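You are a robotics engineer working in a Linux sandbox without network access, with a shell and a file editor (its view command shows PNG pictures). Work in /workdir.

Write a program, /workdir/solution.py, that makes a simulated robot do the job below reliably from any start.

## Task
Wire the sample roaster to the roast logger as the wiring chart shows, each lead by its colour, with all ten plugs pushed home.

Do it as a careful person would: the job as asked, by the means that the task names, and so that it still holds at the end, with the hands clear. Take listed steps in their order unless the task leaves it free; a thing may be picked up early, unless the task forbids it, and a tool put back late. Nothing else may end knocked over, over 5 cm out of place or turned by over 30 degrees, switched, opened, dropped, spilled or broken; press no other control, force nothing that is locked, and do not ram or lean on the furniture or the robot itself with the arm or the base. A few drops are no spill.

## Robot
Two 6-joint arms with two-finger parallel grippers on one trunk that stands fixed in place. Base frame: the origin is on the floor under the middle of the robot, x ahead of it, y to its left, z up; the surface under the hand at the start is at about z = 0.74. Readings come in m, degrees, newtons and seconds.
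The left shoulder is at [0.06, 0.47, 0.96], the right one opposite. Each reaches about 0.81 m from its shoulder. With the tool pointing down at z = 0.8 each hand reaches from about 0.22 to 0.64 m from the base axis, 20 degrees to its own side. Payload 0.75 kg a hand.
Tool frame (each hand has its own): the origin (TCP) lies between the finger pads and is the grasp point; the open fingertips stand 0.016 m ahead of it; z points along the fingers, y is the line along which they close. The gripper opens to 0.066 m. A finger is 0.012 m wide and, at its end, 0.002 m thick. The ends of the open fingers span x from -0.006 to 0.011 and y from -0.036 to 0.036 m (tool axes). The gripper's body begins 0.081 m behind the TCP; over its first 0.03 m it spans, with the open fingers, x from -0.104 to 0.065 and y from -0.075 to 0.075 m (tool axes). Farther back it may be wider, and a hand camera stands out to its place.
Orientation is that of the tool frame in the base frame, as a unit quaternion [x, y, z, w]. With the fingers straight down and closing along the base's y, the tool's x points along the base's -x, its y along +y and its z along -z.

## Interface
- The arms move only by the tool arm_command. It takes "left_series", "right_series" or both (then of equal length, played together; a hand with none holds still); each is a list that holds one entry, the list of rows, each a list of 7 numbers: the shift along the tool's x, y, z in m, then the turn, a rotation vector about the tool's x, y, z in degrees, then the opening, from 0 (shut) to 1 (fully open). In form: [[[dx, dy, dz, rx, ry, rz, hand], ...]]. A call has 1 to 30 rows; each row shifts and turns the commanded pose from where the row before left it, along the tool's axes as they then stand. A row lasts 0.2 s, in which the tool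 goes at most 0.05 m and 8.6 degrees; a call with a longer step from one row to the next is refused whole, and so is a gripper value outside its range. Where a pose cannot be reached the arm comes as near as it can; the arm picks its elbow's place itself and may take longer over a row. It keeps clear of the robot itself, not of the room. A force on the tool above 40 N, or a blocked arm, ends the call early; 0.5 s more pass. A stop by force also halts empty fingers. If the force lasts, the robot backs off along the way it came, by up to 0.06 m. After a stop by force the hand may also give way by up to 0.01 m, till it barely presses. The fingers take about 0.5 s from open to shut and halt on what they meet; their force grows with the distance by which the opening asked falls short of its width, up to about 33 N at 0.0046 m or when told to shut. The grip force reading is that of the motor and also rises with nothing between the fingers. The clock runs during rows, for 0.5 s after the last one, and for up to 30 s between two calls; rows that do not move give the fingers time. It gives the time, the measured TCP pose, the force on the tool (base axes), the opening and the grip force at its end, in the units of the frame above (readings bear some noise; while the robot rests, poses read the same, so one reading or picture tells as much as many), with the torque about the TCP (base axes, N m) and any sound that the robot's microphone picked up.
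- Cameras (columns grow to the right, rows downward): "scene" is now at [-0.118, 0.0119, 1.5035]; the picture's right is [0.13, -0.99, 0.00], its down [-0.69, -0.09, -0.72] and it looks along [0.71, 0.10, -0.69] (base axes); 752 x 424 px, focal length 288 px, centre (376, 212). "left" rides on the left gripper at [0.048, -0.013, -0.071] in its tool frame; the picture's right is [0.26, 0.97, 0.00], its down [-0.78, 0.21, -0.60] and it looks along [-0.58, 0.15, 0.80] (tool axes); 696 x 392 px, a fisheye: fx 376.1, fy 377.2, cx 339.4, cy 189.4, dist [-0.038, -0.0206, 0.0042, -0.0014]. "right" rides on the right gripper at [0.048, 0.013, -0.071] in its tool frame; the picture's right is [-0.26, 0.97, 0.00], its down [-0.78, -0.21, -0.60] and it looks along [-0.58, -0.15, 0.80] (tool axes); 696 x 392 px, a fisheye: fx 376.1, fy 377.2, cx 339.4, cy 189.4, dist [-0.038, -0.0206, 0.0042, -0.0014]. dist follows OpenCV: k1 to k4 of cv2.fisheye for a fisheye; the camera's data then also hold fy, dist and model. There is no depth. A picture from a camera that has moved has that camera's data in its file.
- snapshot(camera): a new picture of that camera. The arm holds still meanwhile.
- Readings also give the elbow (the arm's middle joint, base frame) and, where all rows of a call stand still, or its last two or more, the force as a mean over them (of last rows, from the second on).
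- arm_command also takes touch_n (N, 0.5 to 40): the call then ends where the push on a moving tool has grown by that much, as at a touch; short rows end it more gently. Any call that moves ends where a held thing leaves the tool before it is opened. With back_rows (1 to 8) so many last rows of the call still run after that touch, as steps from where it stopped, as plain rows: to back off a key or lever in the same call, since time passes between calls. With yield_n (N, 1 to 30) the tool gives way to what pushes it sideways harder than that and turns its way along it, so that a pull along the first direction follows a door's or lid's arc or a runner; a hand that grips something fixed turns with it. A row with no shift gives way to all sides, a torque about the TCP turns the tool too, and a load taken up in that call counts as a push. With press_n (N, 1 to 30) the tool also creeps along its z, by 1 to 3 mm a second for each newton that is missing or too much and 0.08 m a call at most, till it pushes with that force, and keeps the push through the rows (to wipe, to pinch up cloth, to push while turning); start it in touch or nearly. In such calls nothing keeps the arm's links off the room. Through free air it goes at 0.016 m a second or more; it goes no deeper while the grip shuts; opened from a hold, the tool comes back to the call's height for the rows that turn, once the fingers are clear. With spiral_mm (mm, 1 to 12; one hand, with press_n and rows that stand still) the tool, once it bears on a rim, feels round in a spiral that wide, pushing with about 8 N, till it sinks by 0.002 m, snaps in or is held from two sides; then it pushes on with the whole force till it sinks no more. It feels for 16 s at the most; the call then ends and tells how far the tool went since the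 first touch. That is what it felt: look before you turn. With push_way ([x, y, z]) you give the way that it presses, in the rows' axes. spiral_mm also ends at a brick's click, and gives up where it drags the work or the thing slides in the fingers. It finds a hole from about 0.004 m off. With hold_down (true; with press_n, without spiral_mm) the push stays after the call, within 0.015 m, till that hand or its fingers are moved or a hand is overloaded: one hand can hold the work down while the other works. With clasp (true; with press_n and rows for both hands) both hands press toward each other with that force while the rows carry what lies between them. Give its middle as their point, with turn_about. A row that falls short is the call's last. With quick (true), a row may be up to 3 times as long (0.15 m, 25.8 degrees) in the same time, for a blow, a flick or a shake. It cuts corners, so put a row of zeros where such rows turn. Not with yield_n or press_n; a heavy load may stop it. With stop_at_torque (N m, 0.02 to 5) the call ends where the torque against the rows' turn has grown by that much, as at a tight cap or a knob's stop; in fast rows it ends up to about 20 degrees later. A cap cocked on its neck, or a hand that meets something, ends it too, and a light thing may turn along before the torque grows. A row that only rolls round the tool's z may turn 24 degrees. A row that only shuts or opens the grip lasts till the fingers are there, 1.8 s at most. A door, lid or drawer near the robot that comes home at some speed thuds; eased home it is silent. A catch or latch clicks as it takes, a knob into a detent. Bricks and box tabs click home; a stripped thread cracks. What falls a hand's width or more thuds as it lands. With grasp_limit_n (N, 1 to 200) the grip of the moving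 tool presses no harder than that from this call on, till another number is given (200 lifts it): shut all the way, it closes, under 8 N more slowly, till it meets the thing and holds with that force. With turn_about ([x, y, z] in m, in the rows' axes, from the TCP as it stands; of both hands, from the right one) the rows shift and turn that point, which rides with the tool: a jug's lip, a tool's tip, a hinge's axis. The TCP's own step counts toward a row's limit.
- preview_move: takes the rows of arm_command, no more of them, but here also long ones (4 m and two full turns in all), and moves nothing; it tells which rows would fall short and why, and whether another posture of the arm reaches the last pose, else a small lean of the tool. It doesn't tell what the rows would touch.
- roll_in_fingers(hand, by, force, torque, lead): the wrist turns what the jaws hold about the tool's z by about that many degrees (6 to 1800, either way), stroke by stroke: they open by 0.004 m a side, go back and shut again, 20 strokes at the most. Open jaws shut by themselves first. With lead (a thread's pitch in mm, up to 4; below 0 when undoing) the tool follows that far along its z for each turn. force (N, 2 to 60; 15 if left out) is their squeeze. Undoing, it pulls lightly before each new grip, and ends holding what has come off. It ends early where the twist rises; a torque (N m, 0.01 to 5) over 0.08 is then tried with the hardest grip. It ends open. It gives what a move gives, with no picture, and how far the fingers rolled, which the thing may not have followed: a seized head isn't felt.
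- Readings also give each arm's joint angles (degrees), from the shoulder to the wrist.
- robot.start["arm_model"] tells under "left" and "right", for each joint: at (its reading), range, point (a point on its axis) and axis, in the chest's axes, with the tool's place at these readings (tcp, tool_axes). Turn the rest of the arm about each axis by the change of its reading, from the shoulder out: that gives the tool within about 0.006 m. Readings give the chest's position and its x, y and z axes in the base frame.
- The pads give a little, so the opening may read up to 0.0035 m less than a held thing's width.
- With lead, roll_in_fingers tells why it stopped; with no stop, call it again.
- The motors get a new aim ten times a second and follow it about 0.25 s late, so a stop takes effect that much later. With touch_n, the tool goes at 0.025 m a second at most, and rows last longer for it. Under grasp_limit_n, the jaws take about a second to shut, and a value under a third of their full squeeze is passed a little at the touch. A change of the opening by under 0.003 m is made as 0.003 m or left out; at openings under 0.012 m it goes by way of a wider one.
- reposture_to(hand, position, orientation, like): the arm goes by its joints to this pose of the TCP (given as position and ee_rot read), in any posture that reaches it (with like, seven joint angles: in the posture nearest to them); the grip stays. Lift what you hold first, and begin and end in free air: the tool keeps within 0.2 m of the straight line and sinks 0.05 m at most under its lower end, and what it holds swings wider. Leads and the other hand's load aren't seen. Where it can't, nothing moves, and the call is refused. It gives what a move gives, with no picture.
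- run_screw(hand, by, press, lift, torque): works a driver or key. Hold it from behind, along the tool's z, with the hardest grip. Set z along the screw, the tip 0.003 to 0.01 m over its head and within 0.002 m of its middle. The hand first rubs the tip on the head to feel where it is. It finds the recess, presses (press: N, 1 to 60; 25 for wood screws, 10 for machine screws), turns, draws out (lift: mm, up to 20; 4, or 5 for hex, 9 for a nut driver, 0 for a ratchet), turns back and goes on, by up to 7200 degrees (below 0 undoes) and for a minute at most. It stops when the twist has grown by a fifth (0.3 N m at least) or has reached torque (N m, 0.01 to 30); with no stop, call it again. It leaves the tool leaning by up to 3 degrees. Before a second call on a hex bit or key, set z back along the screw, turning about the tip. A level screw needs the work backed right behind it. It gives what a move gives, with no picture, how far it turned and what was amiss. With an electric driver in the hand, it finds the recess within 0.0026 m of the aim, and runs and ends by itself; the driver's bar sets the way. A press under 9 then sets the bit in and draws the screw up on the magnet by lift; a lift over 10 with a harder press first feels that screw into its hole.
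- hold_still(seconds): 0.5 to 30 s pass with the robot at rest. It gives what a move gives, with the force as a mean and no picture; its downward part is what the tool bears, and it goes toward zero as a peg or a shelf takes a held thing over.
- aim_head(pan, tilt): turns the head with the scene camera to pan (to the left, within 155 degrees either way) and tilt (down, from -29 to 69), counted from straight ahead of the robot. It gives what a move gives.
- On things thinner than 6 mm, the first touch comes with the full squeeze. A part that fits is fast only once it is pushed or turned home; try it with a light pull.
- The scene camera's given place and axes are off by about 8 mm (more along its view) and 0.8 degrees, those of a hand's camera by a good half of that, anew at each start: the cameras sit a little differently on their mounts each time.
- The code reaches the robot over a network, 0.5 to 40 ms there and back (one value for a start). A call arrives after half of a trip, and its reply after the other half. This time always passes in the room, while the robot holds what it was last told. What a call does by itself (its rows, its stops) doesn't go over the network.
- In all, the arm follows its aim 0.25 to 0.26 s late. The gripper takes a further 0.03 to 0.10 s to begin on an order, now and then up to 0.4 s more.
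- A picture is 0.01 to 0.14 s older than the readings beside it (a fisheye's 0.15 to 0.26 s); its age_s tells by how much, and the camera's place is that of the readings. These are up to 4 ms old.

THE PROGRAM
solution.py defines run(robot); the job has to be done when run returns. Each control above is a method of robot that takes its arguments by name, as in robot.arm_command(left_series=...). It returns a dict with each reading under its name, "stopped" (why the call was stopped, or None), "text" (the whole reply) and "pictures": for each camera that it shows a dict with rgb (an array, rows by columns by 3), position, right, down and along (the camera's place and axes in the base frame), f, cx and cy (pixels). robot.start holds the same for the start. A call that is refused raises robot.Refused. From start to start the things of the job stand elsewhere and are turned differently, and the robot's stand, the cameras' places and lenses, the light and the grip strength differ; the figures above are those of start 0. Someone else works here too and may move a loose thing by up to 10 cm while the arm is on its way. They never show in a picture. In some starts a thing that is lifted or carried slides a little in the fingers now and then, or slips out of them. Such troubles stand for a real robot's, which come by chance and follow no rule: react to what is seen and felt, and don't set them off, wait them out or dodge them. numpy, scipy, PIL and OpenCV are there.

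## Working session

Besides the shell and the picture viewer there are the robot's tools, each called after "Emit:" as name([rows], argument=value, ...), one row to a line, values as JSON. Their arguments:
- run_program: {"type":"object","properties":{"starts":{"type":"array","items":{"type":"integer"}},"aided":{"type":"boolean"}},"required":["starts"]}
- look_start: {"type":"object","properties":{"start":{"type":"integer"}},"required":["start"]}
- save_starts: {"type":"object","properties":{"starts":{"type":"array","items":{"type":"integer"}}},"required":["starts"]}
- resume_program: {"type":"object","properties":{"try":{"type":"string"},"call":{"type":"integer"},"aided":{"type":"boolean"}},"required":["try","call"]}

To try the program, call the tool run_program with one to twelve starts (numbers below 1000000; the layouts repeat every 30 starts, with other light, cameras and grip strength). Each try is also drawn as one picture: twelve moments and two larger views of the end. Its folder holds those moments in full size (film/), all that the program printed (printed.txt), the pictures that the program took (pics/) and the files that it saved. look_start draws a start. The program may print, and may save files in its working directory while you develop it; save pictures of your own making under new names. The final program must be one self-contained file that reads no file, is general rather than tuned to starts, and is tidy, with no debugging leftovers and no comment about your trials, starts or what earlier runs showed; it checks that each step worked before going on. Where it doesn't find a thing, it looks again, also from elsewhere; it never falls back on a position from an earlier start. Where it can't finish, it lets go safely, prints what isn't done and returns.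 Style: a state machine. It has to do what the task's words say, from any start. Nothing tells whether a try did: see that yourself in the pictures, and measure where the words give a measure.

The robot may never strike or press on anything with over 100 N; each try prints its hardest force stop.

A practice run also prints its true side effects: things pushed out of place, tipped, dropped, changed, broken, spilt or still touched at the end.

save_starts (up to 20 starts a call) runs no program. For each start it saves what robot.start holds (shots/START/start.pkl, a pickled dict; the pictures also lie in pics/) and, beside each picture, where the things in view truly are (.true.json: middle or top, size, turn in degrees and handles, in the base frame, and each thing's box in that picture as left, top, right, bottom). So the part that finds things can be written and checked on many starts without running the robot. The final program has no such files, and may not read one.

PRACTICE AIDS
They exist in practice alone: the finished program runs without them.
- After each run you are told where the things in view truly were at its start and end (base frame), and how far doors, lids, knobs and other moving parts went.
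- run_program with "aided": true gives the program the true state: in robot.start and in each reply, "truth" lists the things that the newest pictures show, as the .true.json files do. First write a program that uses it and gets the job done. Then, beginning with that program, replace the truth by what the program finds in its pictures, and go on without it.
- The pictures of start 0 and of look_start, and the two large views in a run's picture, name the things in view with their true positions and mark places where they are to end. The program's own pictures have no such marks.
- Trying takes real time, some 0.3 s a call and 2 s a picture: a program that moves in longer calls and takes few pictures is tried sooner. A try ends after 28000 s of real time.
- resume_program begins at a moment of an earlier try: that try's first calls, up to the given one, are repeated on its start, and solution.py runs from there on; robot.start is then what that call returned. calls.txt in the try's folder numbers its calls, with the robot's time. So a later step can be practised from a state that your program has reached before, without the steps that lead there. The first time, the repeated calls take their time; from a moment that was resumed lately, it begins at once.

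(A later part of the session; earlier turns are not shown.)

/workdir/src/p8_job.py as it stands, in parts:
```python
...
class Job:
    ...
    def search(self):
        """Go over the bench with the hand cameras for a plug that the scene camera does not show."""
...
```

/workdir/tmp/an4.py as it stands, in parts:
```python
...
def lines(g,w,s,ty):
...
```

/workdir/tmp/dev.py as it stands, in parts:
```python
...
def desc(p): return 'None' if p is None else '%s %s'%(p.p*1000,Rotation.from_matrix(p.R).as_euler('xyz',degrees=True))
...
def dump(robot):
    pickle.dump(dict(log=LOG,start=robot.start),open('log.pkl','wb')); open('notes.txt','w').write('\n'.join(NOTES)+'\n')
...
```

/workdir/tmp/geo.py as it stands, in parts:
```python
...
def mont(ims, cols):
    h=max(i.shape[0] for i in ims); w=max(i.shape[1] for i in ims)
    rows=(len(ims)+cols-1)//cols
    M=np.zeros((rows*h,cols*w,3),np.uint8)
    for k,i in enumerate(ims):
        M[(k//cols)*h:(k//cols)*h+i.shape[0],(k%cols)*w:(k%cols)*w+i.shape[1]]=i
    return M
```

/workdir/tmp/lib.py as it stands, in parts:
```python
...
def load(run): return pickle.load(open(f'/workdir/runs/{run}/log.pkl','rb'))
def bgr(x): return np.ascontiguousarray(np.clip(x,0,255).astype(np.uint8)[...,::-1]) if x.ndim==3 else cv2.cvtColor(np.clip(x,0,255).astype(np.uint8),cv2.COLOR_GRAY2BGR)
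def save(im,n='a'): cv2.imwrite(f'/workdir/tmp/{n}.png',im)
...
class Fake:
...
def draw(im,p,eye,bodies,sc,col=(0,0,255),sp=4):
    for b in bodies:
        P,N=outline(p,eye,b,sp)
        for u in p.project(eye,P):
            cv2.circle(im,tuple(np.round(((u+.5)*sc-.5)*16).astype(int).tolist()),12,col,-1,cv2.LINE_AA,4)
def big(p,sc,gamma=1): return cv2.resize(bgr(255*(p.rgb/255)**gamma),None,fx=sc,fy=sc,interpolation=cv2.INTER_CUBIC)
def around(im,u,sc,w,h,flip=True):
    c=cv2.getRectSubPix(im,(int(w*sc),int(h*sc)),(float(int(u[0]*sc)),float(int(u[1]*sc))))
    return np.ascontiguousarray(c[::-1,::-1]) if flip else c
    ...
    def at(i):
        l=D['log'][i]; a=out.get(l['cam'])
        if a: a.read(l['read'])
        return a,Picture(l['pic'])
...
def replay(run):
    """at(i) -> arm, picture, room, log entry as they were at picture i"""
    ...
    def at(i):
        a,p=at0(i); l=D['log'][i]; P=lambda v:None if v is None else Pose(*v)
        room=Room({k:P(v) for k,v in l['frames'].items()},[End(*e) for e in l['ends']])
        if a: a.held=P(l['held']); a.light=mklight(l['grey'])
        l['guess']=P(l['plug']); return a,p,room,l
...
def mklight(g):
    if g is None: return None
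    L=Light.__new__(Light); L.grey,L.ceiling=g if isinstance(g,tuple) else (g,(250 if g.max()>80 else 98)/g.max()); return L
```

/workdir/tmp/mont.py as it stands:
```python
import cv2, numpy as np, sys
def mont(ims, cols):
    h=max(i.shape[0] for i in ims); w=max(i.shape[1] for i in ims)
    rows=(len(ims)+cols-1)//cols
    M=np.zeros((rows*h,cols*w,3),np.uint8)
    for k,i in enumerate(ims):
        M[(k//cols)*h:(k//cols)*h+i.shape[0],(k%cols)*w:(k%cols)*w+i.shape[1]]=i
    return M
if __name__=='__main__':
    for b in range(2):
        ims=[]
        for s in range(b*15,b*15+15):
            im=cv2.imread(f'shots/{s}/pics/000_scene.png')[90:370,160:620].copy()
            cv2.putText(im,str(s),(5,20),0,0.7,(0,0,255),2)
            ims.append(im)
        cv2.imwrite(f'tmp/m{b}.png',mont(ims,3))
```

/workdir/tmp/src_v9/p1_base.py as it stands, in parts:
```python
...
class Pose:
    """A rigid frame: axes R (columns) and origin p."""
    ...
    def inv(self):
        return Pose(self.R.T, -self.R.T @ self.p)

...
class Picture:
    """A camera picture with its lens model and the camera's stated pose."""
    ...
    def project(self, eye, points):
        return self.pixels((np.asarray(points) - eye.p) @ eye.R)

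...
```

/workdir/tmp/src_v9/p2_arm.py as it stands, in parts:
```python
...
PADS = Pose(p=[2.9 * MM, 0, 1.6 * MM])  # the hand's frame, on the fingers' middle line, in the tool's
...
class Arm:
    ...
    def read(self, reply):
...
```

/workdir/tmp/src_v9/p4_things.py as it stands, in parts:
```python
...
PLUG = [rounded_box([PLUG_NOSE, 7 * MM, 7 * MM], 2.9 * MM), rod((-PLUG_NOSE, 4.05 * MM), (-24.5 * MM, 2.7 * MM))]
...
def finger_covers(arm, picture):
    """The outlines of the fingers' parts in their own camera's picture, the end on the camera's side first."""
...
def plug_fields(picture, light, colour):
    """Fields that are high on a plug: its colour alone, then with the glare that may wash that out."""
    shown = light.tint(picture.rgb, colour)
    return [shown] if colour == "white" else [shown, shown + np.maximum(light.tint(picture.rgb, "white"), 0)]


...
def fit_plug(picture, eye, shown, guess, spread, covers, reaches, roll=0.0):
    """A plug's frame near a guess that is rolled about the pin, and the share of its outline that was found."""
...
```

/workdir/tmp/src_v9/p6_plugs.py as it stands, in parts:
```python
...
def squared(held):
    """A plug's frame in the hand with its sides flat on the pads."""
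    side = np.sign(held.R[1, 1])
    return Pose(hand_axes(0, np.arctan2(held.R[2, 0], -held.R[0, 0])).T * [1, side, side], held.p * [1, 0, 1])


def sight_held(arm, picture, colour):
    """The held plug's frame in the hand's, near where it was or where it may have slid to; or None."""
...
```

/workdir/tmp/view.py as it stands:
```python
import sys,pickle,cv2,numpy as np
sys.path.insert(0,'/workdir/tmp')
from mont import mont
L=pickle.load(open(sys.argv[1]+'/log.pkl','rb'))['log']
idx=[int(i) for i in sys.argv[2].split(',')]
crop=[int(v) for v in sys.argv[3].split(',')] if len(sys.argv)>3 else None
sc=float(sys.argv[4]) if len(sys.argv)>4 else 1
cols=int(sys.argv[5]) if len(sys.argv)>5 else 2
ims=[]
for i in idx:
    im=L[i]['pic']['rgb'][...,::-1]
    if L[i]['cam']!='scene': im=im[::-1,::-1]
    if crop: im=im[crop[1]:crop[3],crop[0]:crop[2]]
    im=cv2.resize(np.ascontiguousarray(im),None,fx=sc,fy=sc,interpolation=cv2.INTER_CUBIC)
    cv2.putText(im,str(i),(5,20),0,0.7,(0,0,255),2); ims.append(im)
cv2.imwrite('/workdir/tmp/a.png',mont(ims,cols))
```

```bash
cd /workdir && sed -n 74,216p runs/051_start1000/notes.txt | grep -v "release\|^[0-9]* check\|draw_back\|line_up\|insert \|TEXT" | cut -c1-400
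```

```text
    -> the white plug for socket 3 of the roaster [506.  303.4 747. ] [ 0.  0. 80.]
205 locate the white plug for socket 3 of the roaster
     seek_plug [506.5 299.6 746.9] [ 0.9  0.9 82. ] #41 0.98 0.10 0.17 0.12 0.19 0.27
    grip left False 26 -18 0.025 0.0 0.0 0
207 grasp the white plug for socket 3 of the roaster
     sight_plug [506.4 299.8 746.4] [-0.4  1.5 81.9] #42 1.00
     creep 9: (-1.8 0.2 0.5) (0.0 -0.8 0.5) (0.5 -0.8 0.3) #42
     close_on 0.0129 [ 2.1  2.2 12.2] [-161.9  -26.4  179.8] #42
     sight_held [ 0.5 -0.2 11.9] [-179.3  -27.7  178.8] #43 0.59 0.56 0.52 0.25 0.69 0.62
222 carry the white plug for socket 3 of the roaster
     sight_held [-0.8  0.5 15. ] [-179.9  -23.3 -179.9] #44 0.79 0.79 0.79 0.28 0.83 0.81
     creep 12: (-16.9 0.8 -0.3) (-14.8 0.0 0.0) (-12.6 -0.6 0.2) #44
     sight_held [-0.8  0.5 15.2] [-179.8  -22.4 -179.6] #45 0.86
     sight_front [539.7 290.6 783.5] #45 0.90
     creep 13: (-6.2 0.3 -0.4) (-4.1 -0.4 -0.2) (-2.4 -0.3 0.7) (-1.2 0.3 -0.0) (0.6 0.3 0.7) (2.0 0.6 -1.3) (3.0 0.2 0.0) (4.0 -0.4 0.3) (4.6 0.4 -0.3) (6.3 0.2 -1.1) #45
     press 6: (7.6 0.2 -0.9 17N) (10.8 -0.1 -1.2 16N) (11.3 -0.2 -1.3 23N) (12.4 -0.4 -1.2 32N) (13.0 -0.5 -1.5 22N) (13.1 0.2 -1.4 6N) q [ 39.  46.  82. -52.  69.  56.] #45
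     sight_front [539.4 289.8 783.4] #46 1.00
     sight_seated [-19.2  -0.2  -0.1] [39.  -1.   1.1] #46 0.81 0.78 0.82
263 push_again the white plug for socket 3 of the roaster
     creep 8: (-2.7 0.1 0.5) (-0.5 -0.2 0.7) (0.7 0.2 1.4) #46
     close_on 0.0129 [ 2.4 -0.1 10.3] [ 179.8  -26.  -179.9] #46
     sight_held [-0.3  0.5 14.9] [ 179.9  -23.1 -179.8] #47 0.74 0.73 0.72 0.39 0.89
     creep 12: (-17.8 0.1 -0.6) (-15.9 0.4 0.3) (-14.0 -0.4 -0.2) #47
     sight_held [-0.9  0.8 16.1] [ 179.8  -21.8 -179.4] #48 0.76 0.73 0.76 0.30 0.85 0.78
     sight_front [539.9 290.7 783.7] #48 0.88
     creep 12: (-7.8 -0.7 0.1) (-6.2 -0.1 -0.1) (-4.6 0.2 -0.6) (-3.6 0.3 0.3) (-1.9 -0.2 0.3) (-1.3 0.4 0.1) (0.6 0.5 0.6) (2.3 0.1 -0.4) (4.5 0.1 0.5) (5.9 0.5 -1.0) #48
     press 7: (7.0 -0.0 -1.3 16N) (8.0 -0.1 -1.5 11N) (8.8 -0.2 -1.7 18N) (11.5 -0.1 -1.6 27N) (11.6 -0.2 -1.7 29N) (12.8 -0.3 -1.7 37N) (12.9 0.2 -1.6 5N) q [ 39.  47.  81. -51.  70.  55.] #48
     sight_front [539.7 289.8 783.3] #49 1.00
     sight_seated [-20.1  -0.4  -0.4] [38.2 -1.1  1.7] #49 0.57 0.89 0.90
316 push_again the white plug for socket 3 of the roaster
     creep 9: (-5.1 1.2 -0.8) (-3.0 0.4 -1.8) (0.3 1.0 -1.5) #49
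     close_on 0.0129 [-0.1 -0.7 10.6] [179.6 -25.9 179.9] #49
     sight_held [-2.1  0.4 13.6] [ 179.7  -23.9 -179.6] #50 0.79 0.78 0.69 0.29 0.84 0.84
     creep 13: (-17.0 0.5 0.3) (-15.0 0.4 0.2) (-12.5 -0.8 0.5) #50
     sight_held [-2.9  0.7 15. ] [ 179.7  -22.5 -179.2] #51 0.81 0.80 0.82 0.38 0.87
     sight_front [539.9 290.6 783.3] #51 0.95
     creep 13: (-5.5 0.5 0.2) (-4.4 -0.7 -0.3) (-2.7 0.2 -0.0) (-1.3 -0.5 0.1) (0.8 0.2 0.3) (1.8 -0.3 0.3) (4.0 -1.2 -0.7) (4.5 -0.6 -0.8) (5.1 -0.1 -0.5) (6.4 0.5 -1.0) #51
     press 6: (6.9 0.4 -1.2 13N) (8.7 0.2 -1.1 19N) (11.5 -0.0 -1.2 25N) (11.9 -0.2 -1.5 27N) (12.5 -0.3 -1.1 39N) (12.8 0.3 -1.0 8N) q [ 39.  46.  82. -52.  69.  56.] #51
     sight_front [539.8 289.9 783.3] #52 1.00
     sight_seated [-20.1  -0.2  -0.1] [38.8 -1.   1.1] #52 0.43 0.79 0.84
371 push_again the white plug for socket 3 of the roaster
     creep 8: (-2.0 1.1 -2.3) (0.2 0.0 -0.8) (1.2 0.3 0.5) #52
     close_on 0.0129 [ 1.6 -0.2  9.6] [ 179.6  -25.7 -179.8] #52
     sight_held [-0.7  0.5 13.3] [-179.9  -23.  -179.4] #53 0.78 0.74 0.68 0.30 0.83 0.79
     creep 12: (-18.4 0.2 0.4) (-16.2 -0.4 -0.2) (-14.3 0.6 -0.1) #53
     sight_held [-1.3  0.8 14.6] [ 179.9  -21.6 -179.1] #54 0.77 0.76 0.77 0.31 0.86
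     sight_front [540.  290.5 783.5] #54 0.97
     creep 14: (-5.3 -0.0 -0.4) (-3.5 1.2 -0.1) (-1.9 0.3 0.1) (-1.4 -0.2 0.6) (0.8 0.8 0.9) (2.1 0.5 -0.5) (3.3 0.4 -0.7) (4.8 -0.3 -0.7) (5.0 -0.1 -0.9) (6.7 0.2 -1.4) #54
     press 5: (7.7 0.2 -1.5 12N) (10.1 0.1 -1.7 18N) (11.2 0.0 -1.5 25N) (11.6 -0.1 -1.6 32N) (12.3 0.3 -1.8 5N) q [ 39.  47.  81. -50.  70.  55.] #54
     sight_front [539.5 290.  783.4] #55 1.00
     sight_seated [-20.2  -0.4  -0.3] [39.9 -1.5  1.8] #55 0.65 0.89 0.90
424 push_again the white plug for socket 3 of the roaster
     creep 8: (-3.2 -0.4 -0.3) (-1.3 0.3 0.8) (1.0 0.1 0.6) #55
     close_on 0.0129 [ 1.5  0.  10. ] [-179.9  -25.9 -179.9] #55
     sight_held [-1.1  0.5 13.6] [-179.8  -23.3  179.8] #56 0.78 0.76 0.69 0.35 0.81 0.79
     creep 12: (-17.6 -0.3 -0.1) (-16.5 -0.3 -0.5) (-14.6 -0.5 -0.1) #56
     sight_held [-2.2  0.8 15.5] [ 180.   -21.8 -179.3] #57 0.76 0.70 0.74 0.37 0.88
     sight_front [539.7 290.4 783.3] #57 0.91
     creep 12: (-7.3 0.4 0.4) (-5.7 0.4 1.2) (-3.6 -0.8 0.5) (-2.9 -0.0 -1.4) (0.2 -0.7 0.3) (1.0 -0.2 0.4) (3.0 0.6 0.2) (3.9 0.3 -0.3) (4.7 0.5 0.5) (6.1 0.5 -1.0) #57
     press 6: (6.6 0.6 -1.2 9N) (7.7 0.5 -1.5 14N) (9.0 0.5 -1.6 21N) (12.2 0.3 -1.7 21N) (12.5 0.1 -1.8 30N) (13.0 0.7 -1.6 6N) q [ 39.  46.  82. -51.  69.  56.] #57
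     sight_front [540.5 290.  784.2] #58 0.99
     sight_seated [-20.6  -0.4  -0.3] [38.3 -1.6  1.4] #58 0.68 0.78 0.82
476 push_again the white plug for socket 3 of the roaster
     creep 7: (-4.1 -0.4 -1.3) (-0.7 0.4 -0.3) (0.6 0.1 0.2) #58
     close_on 0.0129 [ 1.   0.  10.4] [ 179.7  -25.5 -179.9] #58
     sight_held [-0.8  0.7 15. ] [-179.6  -22.6 -179. ] #59 0.76 0.76 0.74 0.45 0.89
     creep 12: (-17.6 -0.3 -0.7) (-15.4 0.8 -0.6) (-13.2 0.8 -0.0) #59
     sight_held [ 0.1  0.4 13.9] [-179.9  -22.  -179.4] #60 0.79 0.77 0.76 0.36 0.78 0.74
     sight_front [539.9 290.5 783.9] #60 0.90
     creep 15: (-4.8 -0.3 0.5) (-4.8 -0.4 -0.3) (-3.1 0.6 -0.4) (-1.4 0.5 0.5) (-0.2 -0.1 0.7) (1.4 0.1 0.0) (2.6 0.7 -1.0) (3.8 -0.1 -0.2) (5.1 -0.2 -0.7) (6.1 -0.1 -0.8) #60
     press 6: (6.6 -0.3 -0.8 11N) (6.9 -0.3 -0.8 16N) (9.9 -0.3 -1.0 23N) (10.0 -0.5 -1.0 27N) (10.9 -0.7 -1.0 35N) (11.4 -0.3 -1.1 5N) q [ 39.  47.  81. -51.  70.  55.] #60
     sight_front [539.2 290.  783.3] #61 1.00
     sight_seated [-19.8  -0.2  -0.4] [39.6 -1.3  1.8] #61 0.58 0.91 0.82
530 push_again the white plug for socket 3 of the roaster
     creep 8: (-2.2 -0.1 -0.2) (-1.3 -0.3 0.3) (0.9 0.5 0.8) #61
     close_on 0.0129 [ 1.7 -0.4  9.8] [ 179.8  -25.7 -179.7] #61
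     sight_held [-0.7  0.5 14. ] [ 179.1  -20.3 -179.8] #62 0.76 0.75 0.64 0.38 0.81 0.78
     creep 12: (-17.1 0.4 0.4) (-16.5 1.0 0.2) (-14.1 -0.3 -0.1) #62
     sight_held [-2.2  0.9 16. ] [ 179.7  -20.9 -179.1] #63 0.79 0.79 0.71 0.39 0.86
     sight_front [540.  290.4 783.6] #63 0.97
     creep 13: (-6.2 -0.8 1.1) (-5.7 0.1 0.6) (-3.9 0.2 1.0) (-2.4 -0.4 0.6) (0.1 0.5 -0.8) (1.8 -0.3 0.3) (4.0 -0.9 -0.0) (4.2 -0.6 -0.2) (5.2 -0.1 -0.3) (6.0 0.4 -1.1) #63
     press 5: (7.5 0.6 -1.8 16N) (9.3 0.4 -2.1 19N) (12.3 0.3 -2.2 26N) (12.5 -0.0 -2.3 34N) (12.5 0.6 -2.4 4N) q [ 39.  47.  80. -50.  71.  54.] #63
     sight_front [539.4 289.6 783.4] #64 1.00
     sight_seated [-21.4  -0.4  -0.3] [37.2 -0.9  1.4] #64 0.49 0.87 0.88
582 push_again the white plug for socket 3 of the roaster
     creep 9: (-2.1 -0.2 1.5) (-0.5 0.7 2.8) (1.1 -0.1 1.5) #64
     close_on 0.0129 [2.7 0.2 9.7] [ 180.   -26.3 -179.3] #64
     sight_held [ 0.4  0.4 14.3] [-179.4  -22.1 -179.9] #65 0.73 0.74 0.71 0.37 0.82 0.81
     creep 12: (-16.9 -0.7 0.6) (-15.2 -0.9 0.8) (-13.6 -1.0 1.0) #65
     sight_held [ 1.2  0.2 13.2] [179.9 -21.5 180. ] #66 0.82 0.76 0.79 0.31 0.81 0.76
     sight_front [539.9 290.4 783.4] #66 0.92
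     creep 15: (-5.0 -0.2 -0.1) (-3.2 -0.1 0.9) (-1.6 0.4 0.1) (0.1 0.1 0.0) (1.0 -0.7 0.0) (2.2 0.3 -0.4) (3.5 0.2 -0.3) (4.4 0.2 -0.1) (4.9 -0.0 -0.4) (5.9 -0.2 -0.3) #66
     press 10: (6.7 0.0 -0.2 18N) (9.4 -0.3 -0.2 13N) (10.0 -0.2 -0.2 25N) (11.3 -0.3 -0.5 35N) (15.5 0.1 -0.7 5N) (15.6 -0.1 -0.7 11N) (15.7 -0.1 -0.7 17N) (15.8 -0.2 -0.9 10N) (15.8 -0.4 -0.7 21N) (15.9 -0.5 -0.7 30N) q [ 38.  47.  80. -51.  70.  54.] #66
     press 0:  q [ 38.  47.  80. -51.  70.  54.] #66
     sight_front [539.7 290.  783.1] #67 1.00
     sight_seated [-14.    0.2   0.3] [39.1 -0.7  0.8] #67 0.80 0.82 0.41
```

```bash
cd /workdir && sed -n 11,48p runs/051_start1006/notes.txt | cut -c1-330; python3 tmp/view.py runs/051_start1006 22,23,24,25,26,27 100,100,600,392 1.3 2
```

```text
46 survey 
    -> the red plug for socket 5 of the roaster [370.  256.7 747. ] [ 0.  0. 80.]
48 locate the red plug for socket 5 of the roaster
     seek_plug [362.5 253.6 746.6] [ 2.2  1.9 84.2] #21 1.00 1.00 0.49 0.49 0.43 0.43
    grip left False 32 0 0.025 0.0 0.0 0
50 grasp the red plug for socket 5 of the roaster
     sight_plug [361.9 254.3 745.8] [ 1.   3.  83.6] #22 0.96 0.96
     creep 9: (-3.3 0.5 0.1) (-1.6 -0.0 -0.4) (0.6 -0.1 -0.8) #22
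     close_on 0.0137 [-0.4  0.4 10.1] [-179.9  -31.9 -179.3] #22
     sight_held [-2.   0.3 12.1] [-179.3  -34.7 -180. ] #23 0.92
65 carry the red plug for socket 5 of the roaster
     sight_held None #24 0.21 0.21 0.32 0.32 0.26 0.26
67 line_up the red plug for socket 5 of the roaster
     creep 11: (-17.3 -1.4 5.4) (-15.8 -0.6 2.0) (-13.2 0.3 1.0) #24
     sight_held None #25 0.24 0.24 0.26 0.26 0.28 0.28
     sight_front [518.4 187.6 782.4] #25 0.84
81 insert the red plug for socket 5 of the roaster
     creep 11: (-8.7 -0.4 0.1) (-7.4 -1.6 0.4) (-6.8 -1.3 0.3) (-6.7 -1.5 0.1) (-6.8 -2.0 -0.3) (-6.9 -1.9 -0.4) (-6.7 -1.8 -0.3) (-6.7 -1.8 -0.5) (-6.7 -1.8 -0.6) (-6.8 -2.0 -0.8) #25
92 draw_back the red plug for socket 5 of the roaster
     sight_held None #26 0.24 0.14 0.25 0.21 0.29 0.11
95 line_up the red plug for socket 5 of the roaster
     creep 11: (-17.2 -0.8 -0.0) (-15.4 -0.3 -0.4) (-12.9 1.0 -0.1) #26
     sight_held None #27 0.31 0.31 0.26 0.26 0.24 0.24
     sight_front [517.6 187.6 782.6] #27 0.85
109 insert the red plug for socket 5 of the roaster
     creep 12: (-7.9 -1.7 0.6) (-6.5 0.4 0.2) (-6.1 -0.3 -0.3) (-6.0 -0.5 -0.4) (-6.0 -0.9 -0.8) (-5.9 -1.2 -1.3) (-5.8 -1.5 -1.4) (-5.9 -2.4 -1.3) (-5.8 -2.5 -1.4) (-5.9 -2.6 -1.5) #27
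121 draw_back the red plug for socket 5 of the roaster
     sight_held None #28 0.22 0.18 0.25 0.21 0.27 0.15
124 line_up the red plug for socket 5 of the roaster
     creep 11: (-18.5 -0.4 -0.4) (-16.9 0.1 -0.4) (-14.4 1.4 -0.7) #28
     sight_held None #29 0.25 0.25 0.25 0.25 0.25 0.25
     sight_front [517.9 187.8 782.3] #29 0.90
138 insert the red plug for socket 5 of the roaster
     creep 13: (-8.7 0.9 -0.1) (-7.1 -0.6 0.2) (-6.1 0.1 -0.3) (-6.3 -1.0 -1.0) (-6.4 -1.0 -1.0) (-6.2 -1.2 -1.0) (-6.2 -1.3 -1.1) (-6.2 -1.5 -1.1) (-6.1 -1.7 -1.1) (-6.1 -1.9 -1.2) #29
151 draw_back the red plug for socket 5 of the roaster
     sight_held None #30 0.22 0.23 0.23 0.22 0.28 0.13
154 line_up the red plug for socket 5 of the roaster
     creep 10: (-19.6 0.4 -0.2) (-16.8 0.3 -0.4) (-14.4 0.2 -0.9) #30
```

View /workdir/tmp/a.png

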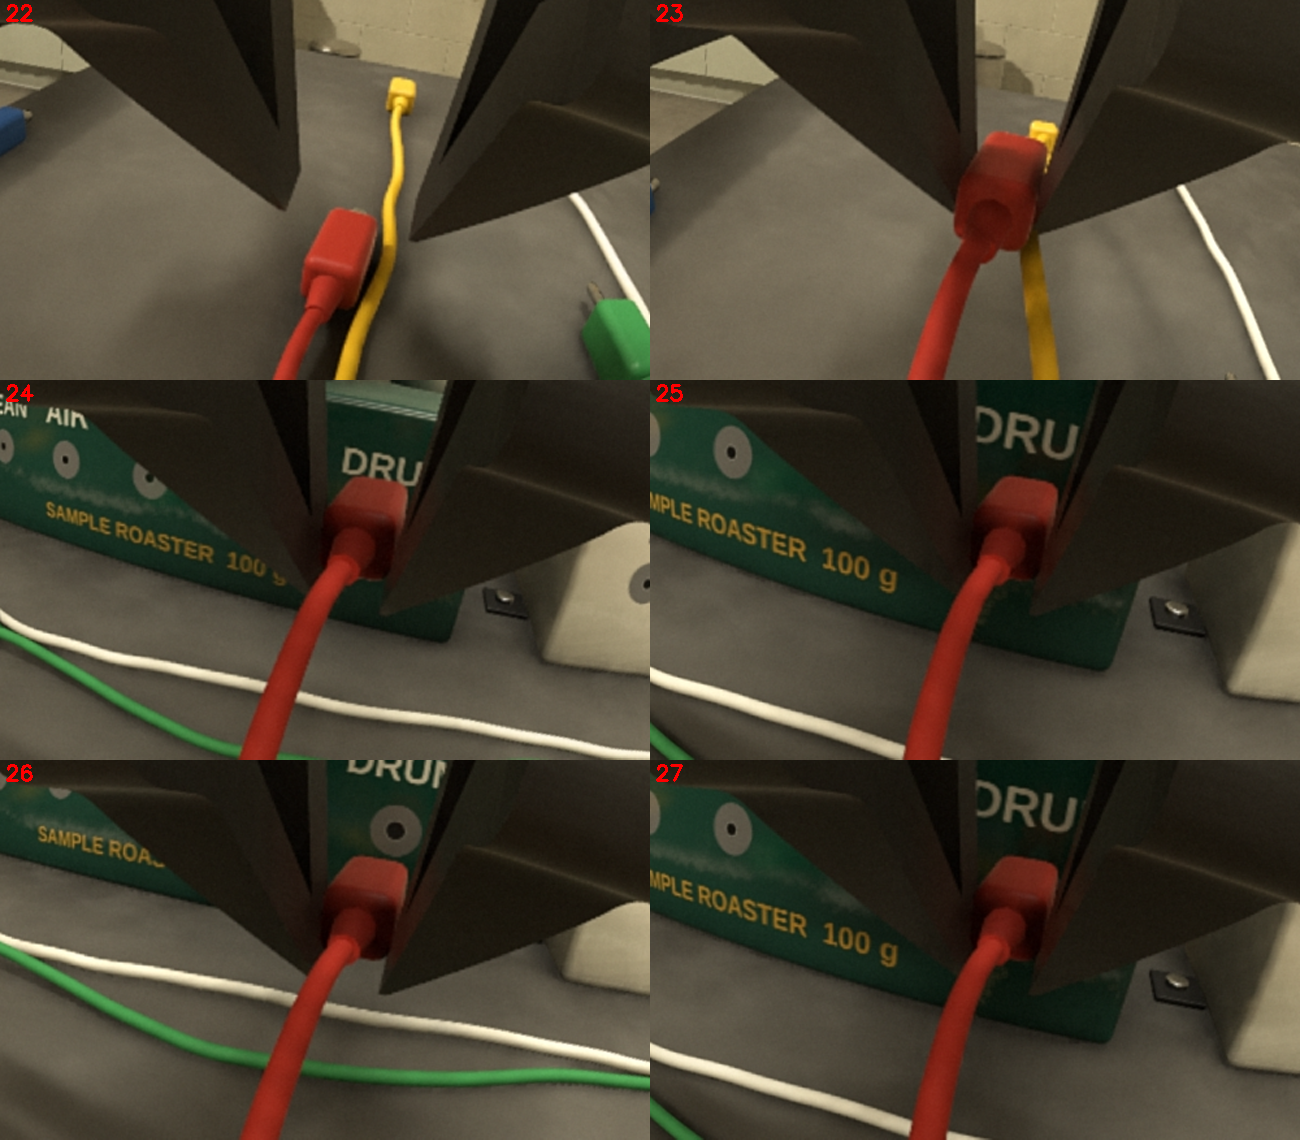

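```bash
cd /workdir && cat tmp/lib.py; ls tmp/*.py | tr '\n' ' '
```

```text
import sys,pickle,glob,os
sys.path.insert(0,'/workdir/tmp')
for _f in sorted(glob.glob('/workdir/src/p*.py')): exec(open(_f).read())
from mont import mont
from plot import plot
np.set_printoptions(suppress=True, linewidth=170, precision=2)
def load(run): return pickle.load(open(f'/workdir/runs/{run}/log.pkl','rb'))
def bgr(x): return np.ascontiguousarray(np.clip(x,0,255).astype(np.uint8)[...,::-1]) if x.ndim==3 else cv2.cvtColor(np.clip(x,0,255).astype(np.uint8),cv2.COLOR_GRAY2BGR)
def save(im,n='a'): cv2.imwrite(f'/workdir/tmp/{n}.png',im)
S14=[1,3,5,8,10,13,16,19,22,24,27,29]
CALS={}; exec(open('/workdir/tmp/dev.py').read())
class Fake:
    def __init__(s,D): s.start=D['start']
def draw(im,p,eye,bodies,sc,col=(0,0,255),sp=4):
    for b in bodies:
        P,N=outline(p,eye,b,sp)
        for u in p.project(eye,P):
            cv2.circle(im,tuple(np.round(((u+.5)*sc-.5)*16).astype(int).tolist()),12,col,-1,cv2.LINE_AA,4)
def big(p,sc,gamma=1): return cv2.resize(bgr(255*(p.rgb/255)**gamma),None,fx=sc,fy=sc,interpolation=cv2.INTER_CUBIC)
def around(im,u,sc,w,h,flip=True):
    c=cv2.getRectSubPix(im,(int(w*sc),int(h*sc)),(float(int(u[0]*sc)),float(int(u[1]*sc))))
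    return np.ascontiguousarray(c[::-1,::-1]) if flip else c
import json
def pic(path):
    d=json.load(open(path.replace('.png','.json'))); d['rgb']=cv2.imread(path)[...,::-1]; return Picture(d)
def arms(run):
    D=load(run); A,F,E=pickle.load(open(f'/workdir/runs/{run}/cal.pkl','rb')); out={}
    for name,side in (('roaster','left'),('logger','right')):
        a=Arm(Fake(D),side); a.zero=A[name][0]; a.mount=Pose(*A[name][1:]); out[side]=a
    def at(i):
        l=D['log'][i]; a=out.get(l['cam'])
        if a: a.read(l['read'])
        return a,Picture(l['pic'])
    return D,at,{k:Pose(*v) for k,v in F.items()},Pose(*E)
def replay(run):
    """at(i) -> arm, picture, room, log entry as they were at picture i"""
    D,at0,F,E=arms(run)
    def at(i):
        a,p=at0(i); l=D['log'][i]; P=lambda v:None if v is None else Pose(*v)
        room=Room({k:P(v) for k,v in l['frames'].items()},[End(*e) for e in l['ends']])
        if a: a.held=P(l['held']); a.light=mklight(l['grey'])
        l['guess']=P(l['plug']); return a,p,room,l
    return D,at,E

def mklight(g):
    if g is None: return None
    L=Light.__new__(Light); L.grey,L.ceiling=g if isinstance(g,tuple) else (g,(250 if g.max()>80 else 98)/g.max()); return L
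tmp/an1.py tmp/an10.py tmp/an11.py tmp/an12.py tmp/an13.py tmp/an14.py tmp/an2.py tmp/an20.py tmp/an21.py tmp/an22.py tmp/an23.py tmp/an24.py tmp/an25.py tmp/an26.py tmp/an27.py tmp/an28.py tmp/an29.py tmp/an3.py tmp/an30.py tmp/an31.py tmp/an32.py tmp/an4.py tmp/an40.py tmp/an41.py tmp/an42.py tmp/an43.py tmp/an44.py tmp/an5.py tmp/an50.py tmp/an51.py tmp/an52.py tmp/an53.py tmp/an54.py tmp/an55.py tmp/an56.py tmp/an6.py tmp/an60.py tmp/an61.py tmp/an62.py tmp/an63.py tmp/an64.py tmp/an65.py tmp/an66.py tmp/an7.py tmp/an8.py tmp/an9.py tmp/cals.py tmp/cock.py tmp/cock2.py tmp/dev.py tmp/e1.py tmp/e10.py tmp/e11.py tmp/e12.py tmp/e2.py tmp/e20.py tmp/e21.py tmp/e22.py tmp/e23.py tmp/e24.py tmp/e25.py tmp/e26.py tmp/e3.py tmp/e30.py tmp/e31.py tmp/e32.py tmp/e4.py tmp/e5.py tmp/e6.py tmp/e7.py tmp/e8.py tmp/e9.py tmp/ed.py tmp/ed50.py tmp/ed51.py tmp/ed52.py tmp/ed53.py tmp/ed54.py tmp/ed55.py tmp/ed56.py tmp/ed57.py tmp/ed58.py tmp/ed59.py tmp/ed60.py tmp/full.py tmp/geo.py tmp/head.py tmp/lib.py tmp/mkres.py tmp/mont.py tmp/pan.py tmp/plot.py tmp/seat.py tmp/seat2.py tmp/solution_v9.py tmp/t1.py tmp/t2.py tmp/t3.py tmp/t4.py tmp/t40.py tmp/t41.py tmp/t42.py tmp/view.py tmp/x.py 
```

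```bash
cd /workdir && cat > tmp/an70.py <<'EOF'
from lib import *
run=sys.argv[1]; D,at,E=replay(run); ims=[]
for i in map(int,sys.argv[2].split(',')):
    a,p,room,l=at(i); c=l['end'][0]
    held=sight_held(a,p,c); print(i,desc(a.held),'->',desc(held), a.light.grey,a.light.ceiling)
    u=p.project(a.eye_in_hand,a.held.p); sc=3
    im=big(p,sc); draw(im,p,a.eye_in_hand,[squared(a.held)(b) for b in PLUG],sc,(0,255,0))
    if held: draw(im,p,a.eye_in_hand,[held(b) for b in PLUG],sc)
    f=plug_fields(p,a.light,c)[0]; fi=cv2.resize(bgr(128+127*f),None,fx=sc,fy=sc,interpolation=cv2.INTER_CUBIC)
    ims+=[around(big(p,sc),u,sc,140,150),around(im,u,sc,140,150),around(fi,u,sc,140,150)]
save(mont(ims,3))
EOF
cd tmp && python3 an70.py 051_start1000 43,44,47
```

```text
43 [ 2.1  2.2 12.2] [-161.9  -26.4  179.8] -> [ 0.5 -0.2 11.9] [-179.3  -27.7  178.8] [138.7 122.8 107.1] 1.8023599
44 [ 0.5 -0.2 11.9] [-179.3  -27.7  178.8] -> [-0.8  0.5 15. ] [-179.9  -23.3 -179.9] [138.7 122.8 107.1] 1.8023599
47 [ 2.4 -0.1 10.3] [ 179.8  -26.  -179.9] -> [-0.3  0.5 14.9] [ 179.9  -23.1 -179.8] [138.7 122.8 107.1] 1.8023599
```

View /workdir/tmp/a.png

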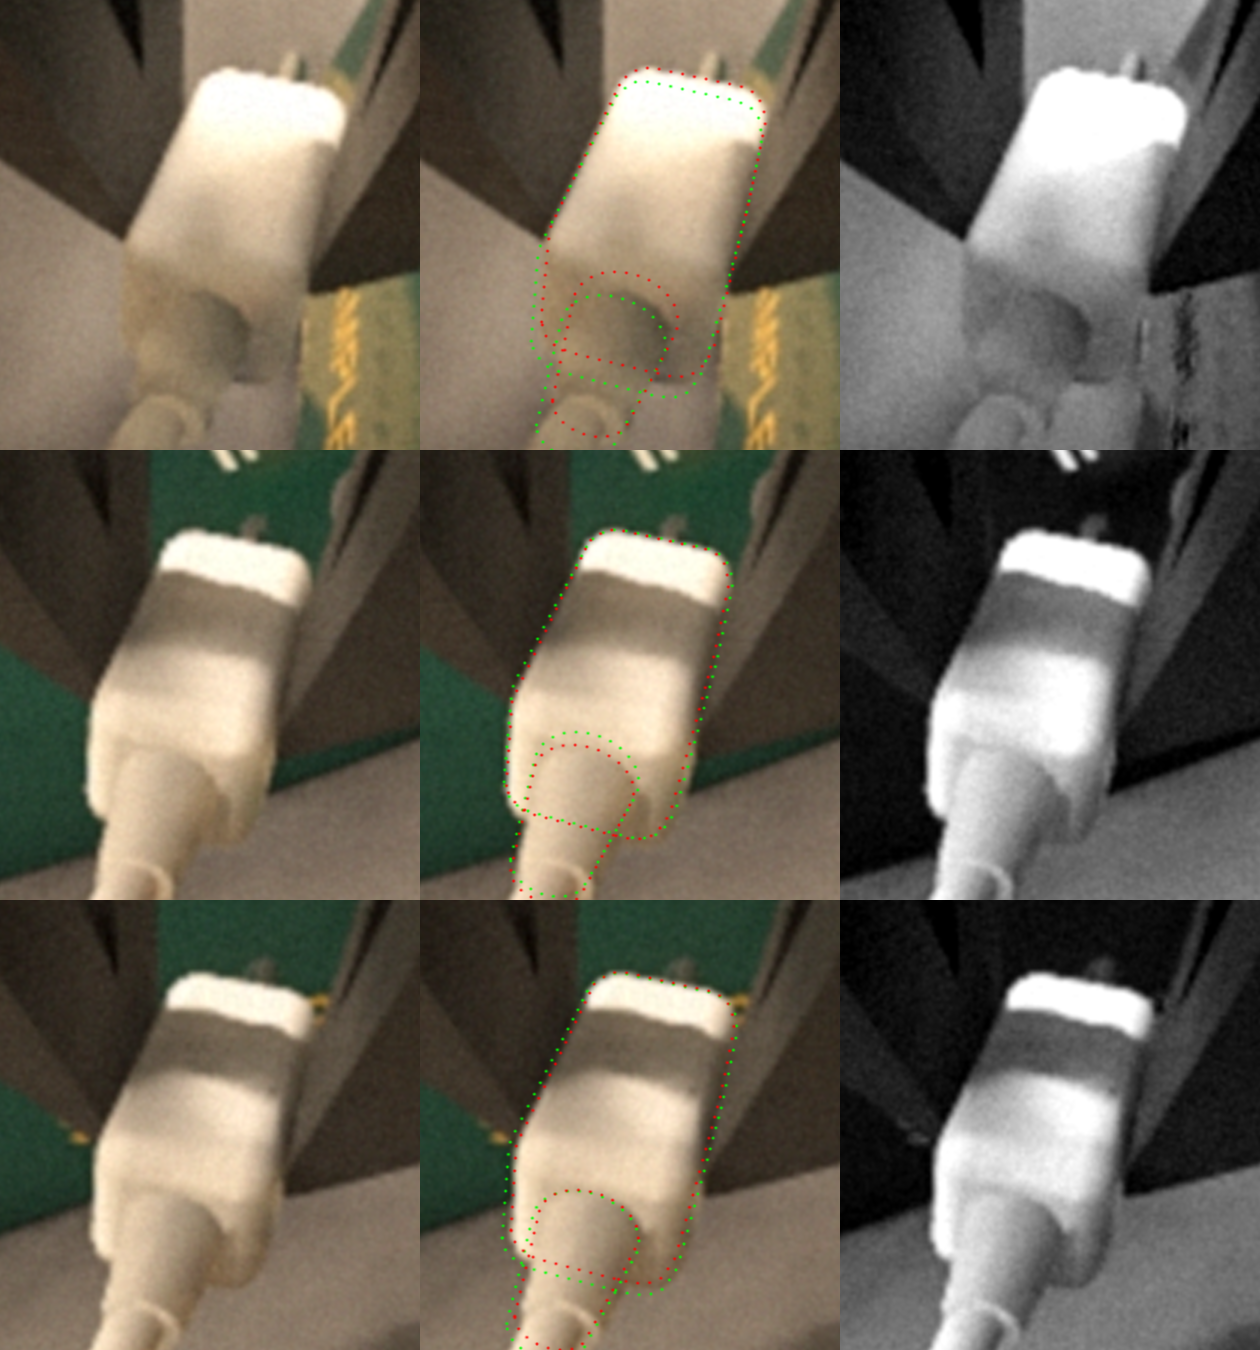

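```bash
cd /workdir && cat > tmp/held1.py <<'EOF'
import sys,re,collections,numpy as np
R=collections.defaultdict(list); bad=[]
for r in sys.argv[1:]:
    key=None; first=None
    try: lines=open(f'{r}/notes.txt').readlines()
    except: continue
    for k,l in enumerate(lines):
        m=re.match(r'\d+ (\w+) the (\w+) plug for socket \d of the (\w+)',l)
        if m: key=m[2][0]+m[3][0].upper(); state=m[1]
        m=re.search(r'close_on ([\d.]+) \[(.*?)\] \[(.*?)\]',l)
        if m: first=np.array((m[2]+' '+m[3]).split(),float); w=float(m[1])
        m=re.search(r'sight_held \[(.*?)\] \[(.*?)\] #(\d+) ([\d.]+)',l)
        if m and state=='line_up':
            v=np.array((m[1]+' '+m[2]).split(),float); pit=np.radians(-v[4])
            d=v-first; along=-d[0]*np.cos(pit)+d[2]*np.sin(pit); down=d[0]*np.sin(pit)+d[2]*np.cos(pit)
            pr=[x for x in lines[k:k+9] if ' press ' in x]; jam=any('stopped' in x for x in lines[k:k+7]) and not any('snap' in x for x in lines[k:k+7])
            R[key].append((along,down,d[4],float(m[4]),jam))
            if jam or abs(d[4])>3: bad.append('%s %s#%s al %.1f dn %.1f pitch %.1f sh %s w %.1f %s'%(key,r[5:],m[3],along,down,d[4],m[4],w*1000,'JAM'*jam))
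        if 'sight_held None' in l and '1006' not in r: bad.append('%s %s %s %s'%(key,r[5:],state,l.strip()))
np.set_printoptions(precision=2,suppress=True)
for k,v in sorted(R.items(),key=lambda i:i[0][::-1]):
    a=np.array(v,float); print(k,len(a),'mean',a.mean(0),'sd',a.std(0)[:4])
print('\n'.join(bad))
EOF
python3 tmp/held1.py runs/040_* runs/046_* runs/051_* runs/03[3-6]_*
```

```text
bL 46 mean [1.49 0.13 0.83 0.99 0.  ] sd [0.91 1.05 1.27 0.02]
gL 48 mean [1.74 0.71 1.16 0.99 0.04] sd [0.89 1.48 2.87 0.02]
rL 46 mean [1.44 0.48 1.1  1.   0.  ] sd [0.78 0.77 1.85 0.01]
wL 55 mean [2.29 0.87 0.59 0.88 0.11] sd [1.65 1.19 2.35 0.19]
yL 50 mean [2.1  0.86 0.6  1.   0.06] sd [1.14 0.73 1.38 0.01]
bR 46 mean [ 1.13 -0.2   1.11  0.99  0.  ] sd [0.76 0.81 1.46 0.02]
gR 49 mean [1.42 0.11 0.77 0.97 0.06] sd [0.64 1.03 1.71 0.03]
rR 46 mean [1.41 0.38 0.54 1.   0.  ] sd [0.94 0.91 1.67 0.01]
wR 56 mean [1.71 0.94 1.14 0.96 0.14] sd [1.26 1.27 1.7  0.07]
yR 46 mean [1.53 0.48 1.18 1.   0.  ] sd [0.96 0.68 2.23 0.01]
gR 040_start103#47 al 1.2 dn 1.2 pitch 0.5 sh 1.00 w 12.8 JAM
wL 040_start103 grasp sight_held None #62 0.44 0.47 0.45 0.21 0.50 0.51
wL 040_start103#64 al 2.4 dn 1.3 pitch 1.5 sh 1.00 w 12.8 JAM
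wL 040_start103#66 al 2.1 dn 1.4 pitch 3.4 sh 1.00 w 12.8 JAM
wL 040_start103#68 al 2.0 dn 1.3 pitch 4.0 sh 1.00 w 12.8 
rR 040_start104#28 al 3.8 dn 1.2 pitch -3.6 sh 1.00 w 13.0 
wL 040_start104 carry sight_held None #62 0.54 0.51 0.43 0.38 0.53 0.52
yL 040_start104#70 al 3.3 dn 2.0 pitch 0.4 sh 1.00 w 13.0 JAM
rL 040_start104#87 al 0.8 dn 0.5 pitch 4.7 sh 1.00 w 13.2 
wL 040_start105#62 al 2.0 dn -1.4 pitch -4.3 sh 0.77 w 12.9 JAM
gL 040_start105#79 al 1.5 dn 0.5 pitch -2.8 sh 1.00 w 12.9 JAM
yR 040_start106#55 al 1.6 dn 1.0 pitch 3.6 sh 1.00 w 12.9 
gL 040_start106#76 al 2.2 dn -1.2 pitch 7.1 sh 1.00 w 13.1 
rL 040_start106#83 al 2.0 dn 1.2 pitch 6.1 sh 1.00 w 12.9 
bL 040_start106#90 al 1.1 dn 0.6 pitch 4.3 sh 1.00 w 13.1 
rR 040_start108#25 al 1.9 dn 1.1 pitch 5.4 sh 1.00 w 13.0 
gL 040_start108#85 al 2.7 dn 5.1 pitch 16.0 sh 0.99 w 15.5 
rL 040_start108#92 al 1.4 dn 1.6 pitch 4.3 sh 1.00 w 13.0 
bL 040_start108#99 al 1.0 dn -0.4 pitch 3.7 sh 1.00 w 13.1 
wL 040_start109#67 al 0.8 dn -0.4 pitch -5.4 sh 0.90 w 12.9 
gR 040_start48#53 al 1.0 dn 0.2 pitch -3.8 sh 0.99 w 12.9 
rL 040_start48#88 al 2.0 dn 1.8 pitch 8.9 sh 1.00 w 13.2 
wL 040_start86 grasp sight_held None #59 0.48 0.51 0.32 0.40 0.56 0.57
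gR 046_start111#47 al 1.6 dn -0.7 pitch 5.4 sh 0.95 w 12.9 
yR 046_start111#54 al 1.1 dn 1.3 pitch 3.6 sh 1.00 w 12.9 
wL 046_start111#61 al 1.1 dn 1.1 pitch 7.0 sh 0.99 w 12.9 
yL 046_start111#68 al 2.2 dn 1.1 pitch 6.2 sh 1.00 w 12.9 
gL 046_start111#75 al 0.7 dn 1.7 pitch -3.7 sh 0.99 w 13.4 
gR 046_start112#49 al 0.3 dn 0.1 pitch 1.3 sh 0.99 w 12.7 JAM
gR 046_start114#51 al 0.6 dn -2.2 pitch 3.7 sh 1.00 w 12.8 
gL 046_start114#79 al 2.3 dn 2.4 pitch 4.8 sh 0.94 w 13.6 
gR 046_start116#46 al 0.0 dn -0.2 pitch 3.8 sh 1.00 w 12.8 
gR 046_start118#52 al 2.0 dn 0.7 pitch 3.2 sh 0.96 w 13.0 
gL 046_start118#84 al 2.1 dn 1.7 pitch 3.4 sh 1.00 w 14.9 
yL 046_start121#69 al 2.3 dn 1.5 pitch -3.3 sh 0.98 w 13.0 
gR 046_start122#45 al 3.1 dn -0.1 pitch 3.5 sh 0.99 w 13.0 
wR 051_start1000#45 al 3.8 dn 1.7 pitch 4.0 sh 0.86 w 12.9 JAM
wR 051_start1000#48 al 5.2 dn 4.2 pitch 4.2 sh 0.76 w 12.9 JAM
wR 051_start1000#51 al 4.3 dn 3.0 pitch 3.4 sh 0.81 w 12.9 JAM
wR 051_start1000#54 al 4.5 dn 3.6 pitch 4.1 sh 0.77 w 12.9 JAM
wR 051_start1000#57 al 5.5 dn 3.7 pitch 4.1 sh 0.76 w 12.9 JAM
wR 051_start1000#60 al 2.1 dn 2.9 pitch 3.5 sh 0.79 w 12.9 JAM
wR 051_start1000#63 al 5.9 dn 4.4 pitch 4.8 sh 0.79 w 12.9 JAM
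wR 051_start1000#66 al 2.7 dn 2.7 pitch 4.8 sh 0.82 w 12.9 
bR 051_start1006#75 al 2.5 dn -0.6 pitch 4.3 sh 0.99 w 12.8 
wL 051_start1006#103 al 2.0 dn -1.0 pitch 2.5 sh 0.80 w 12.8 JAM
yR 033_start60#58 al 1.9 dn 1.0 pitch 4.4 sh 1.00 w 12.9 
wL 033_start60 grasp sight_held None #63 0.22 0.29 0.16 0.14 0.41 0.58
wL 033_start60 carry sight_held None #64 0.38 0.46 0.23 0.13 0.57 0.50
yL 033_start60#72 al 2.8 dn 0.7 pitch 0.3 sh 1.00 w 12.9 JAM
yL 033_start60#75 al 0.7 dn 0.5 pitch 1.5 sh 1.00 w 12.9 JAM
wL 033_start70 grasp sight_held None #63 0.49 0.49 0.50 0.20 0.45 0.48
wL 033_start70#69 al 1.6 dn 0.6 pitch -3.3 sh 0.84 w 12.8 
wL 033_start71 grasp sight_held None #66 0.50 0.41 0.26 0.21 0.48 0.44
bR 033_start74#35 al 0.8 dn 0.2 pitch 3.7 sh 0.99 w 12.9 
wL 033_start74 carry sight_held None #62 0.37 0.39 0.40 0.43 0.29 0.31
gR 033_start83#57 al 1.8 dn -0.7 pitch 3.1 sh 1.00 w 12.8 
yR 033_start83#64 al 1.3 dn -0.0 pitch 3.1 sh 0.99 w 12.8 
gR 035_start71#49 al 1.8 dn -0.9 pitch 3.4 sh 0.97 w 12.9 
yR 035_start71#66 al 6.0 dn -1.3 pitch 13.5 sh 1.00 w 12.9 
wL 035_start71#73 al 1.7 dn 0.3 pitch -8.5 sh 0.68 w 12.9 
yL 035_start71#87 al -0.1 dn -0.2 pitch -3.1 sh 0.98 w 12.9 
rR 035_start76#26 al 1.5 dn -0.9 pitch -4.7 sh 1.00 w 12.9 
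bR 035_start76#33 al 1.9 dn -0.5 pitch 4.9 sh 0.96 w 12.9 
rR 035_start77#27 al 2.3 dn 1.6 pitch 3.1 sh 1.00 w 13.0 
yR 035_start77#55 al 1.2 dn 1.4 pitch 4.5 sh 1.00 w 13.0 
wL 035_start77 grasp sight_held None #60 0.51 0.53 0.49 0.19 0.47 0.52
yL 035_start77#69 al 2.4 dn 0.8 pitch 3.1 sh 1.00 w 13.0 
wL 035_start80#62 al 2.2 dn 0.9 pitch 3.1 sh 1.00 w 12.8 
wL 035_start80#64 al 2.2 dn 1.0 pitch 3.4 sh 1.00 w 12.8 
gR 035_start82#52 al 0.8 dn 0.5 pitch 0.0 sh 0.96 w 12.9 JAM
gL 035_start82#87 al 0.5 dn 0.4 pitch -2.8 sh 1.00 w 12.9 JAM
bR 036_start102#32 al 1.8 dn -1.1 pitch 5.1 sh 1.00 w 13.0 
wL 036_start71 grasp sight_held None #66 0.48 0.41 0.27 0.16 0.51 0.44
wR 036_start87#39 al 2.2 dn -1.4 pitch 6.0 sh 0.84 w 12.9 JAM
wL 036_start89#60 al 2.7 dn 1.1 pitch 3.3 sh 1.00 w 12.8 
wL 036_start92#59 al 0.6 dn -0.8 pitch 1.4 sh 1.00 w 12.8 JAM
wL 036_start92#63 al 0.6 dn -0.8 pitch 2.7 sh 1.00 w 12.8 JAM
```

```bash
cd /workdir/tmp && cat > an71.py <<'EOF'
from lib import *
S=[]
for d in sorted(glob.glob('/workdir/runs/0[345]*')):
    run=os.path.basename(d)
    if not (os.path.exists(d+'/cal.pkl') and os.path.exists(d+'/log.pkl')) or run<'033': continue
    notes=open(d+'/notes.txt').read()
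    if 'measure' not in notes: continue
    D,at,E=replay(run); grip=None
    import re
    idx={int(m[1]) for m in re.finditer(r'sight_held .*?#(\d+)',notes)}
    for i in sorted(idx):
        l=D['log'][i]; a,p,room,l=at(i)
        if a is None or a.held is None: continue
        S.append(dict(run=run,i=i,state=l['state'],colour=l['end'][0],dev=l['end'][1],pic=l['pic'],held=(a.held.R,a.held.p),mount=(a.mount.R,a.mount.p),width=a.width,sign=a.sign,light=(a.light.grey,a.light.ceiling)))
pickle.dump(S,open('held_set.pkl','wb')); print(len(S),sum(s['colour']=='white' for s in S))
EOF
python3 an71.py
cat > heldlib.py <<'EOF'
from lib import *
S=pickle.load(open('/workdir/tmp/held_set.pkl','rb'))
class A: pass
def mk(s):
    a=A(); a.held=Pose(*s['held']); a.eye_in_hand=PADS.inv()@Pose(*s['mount']); a.width=s['width']; a.sign=s['sign']; a.light=mklight(s['light'])
    return a,Picture(s['pic'])
def short(h):
    if h is None: return 'None'
    return '%5.1f %4.1f %5.1f p%5.1f'%(*(h.p*1000),np.degrees(np.arctan2(h.R[2,0],-h.R[0,0])))
def tile(s,fits,w=110,h=130,sc=2,text=''):
    a,p=mk(s); u=p.project(a.eye_in_hand,a.held.p); im=big(p,sc,0.8)
    for f,col in zip(fits,((0,0,255),(0,255,0),(255,128,0))):
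        if f: draw(im,p,a.eye_in_hand,[f(b) for b in PLUG[:1]],sc,col,5)
    t=around(im,u,sc,w,h); cv2.putText(t,text,(2,12),0,0.42,(0,255,255),1); return t
EOF
cat > an72.py <<'EOF'
from heldlib import *
ims=[]; n=0
for k,s in enumerate(S):
    if s['colour']!='white' or s['state']!='line_up': continue
    n+=1; a,p=mk(s)
    h,share=fit_plug(p,a.eye_in_hand,plug_fields(p,a.light,'white')[0],squared(a.held),(3,0.7,3,2,8,1.5),finger_covers(a,p)[:1],(14,8,4,2,2))
    if share<0.93 and not (s['run']=='051_start1000' and 48<s['i']<67): ims.append(tile(s,[sight_held(a,p,'white')],text='%d %s %.2f'%(k,s['run'][9:],share)))
print(n,len(ims)); save(mont(ims[:30],6))
EOF
python3 an72.py
```

```text
1490 321
111 27
```

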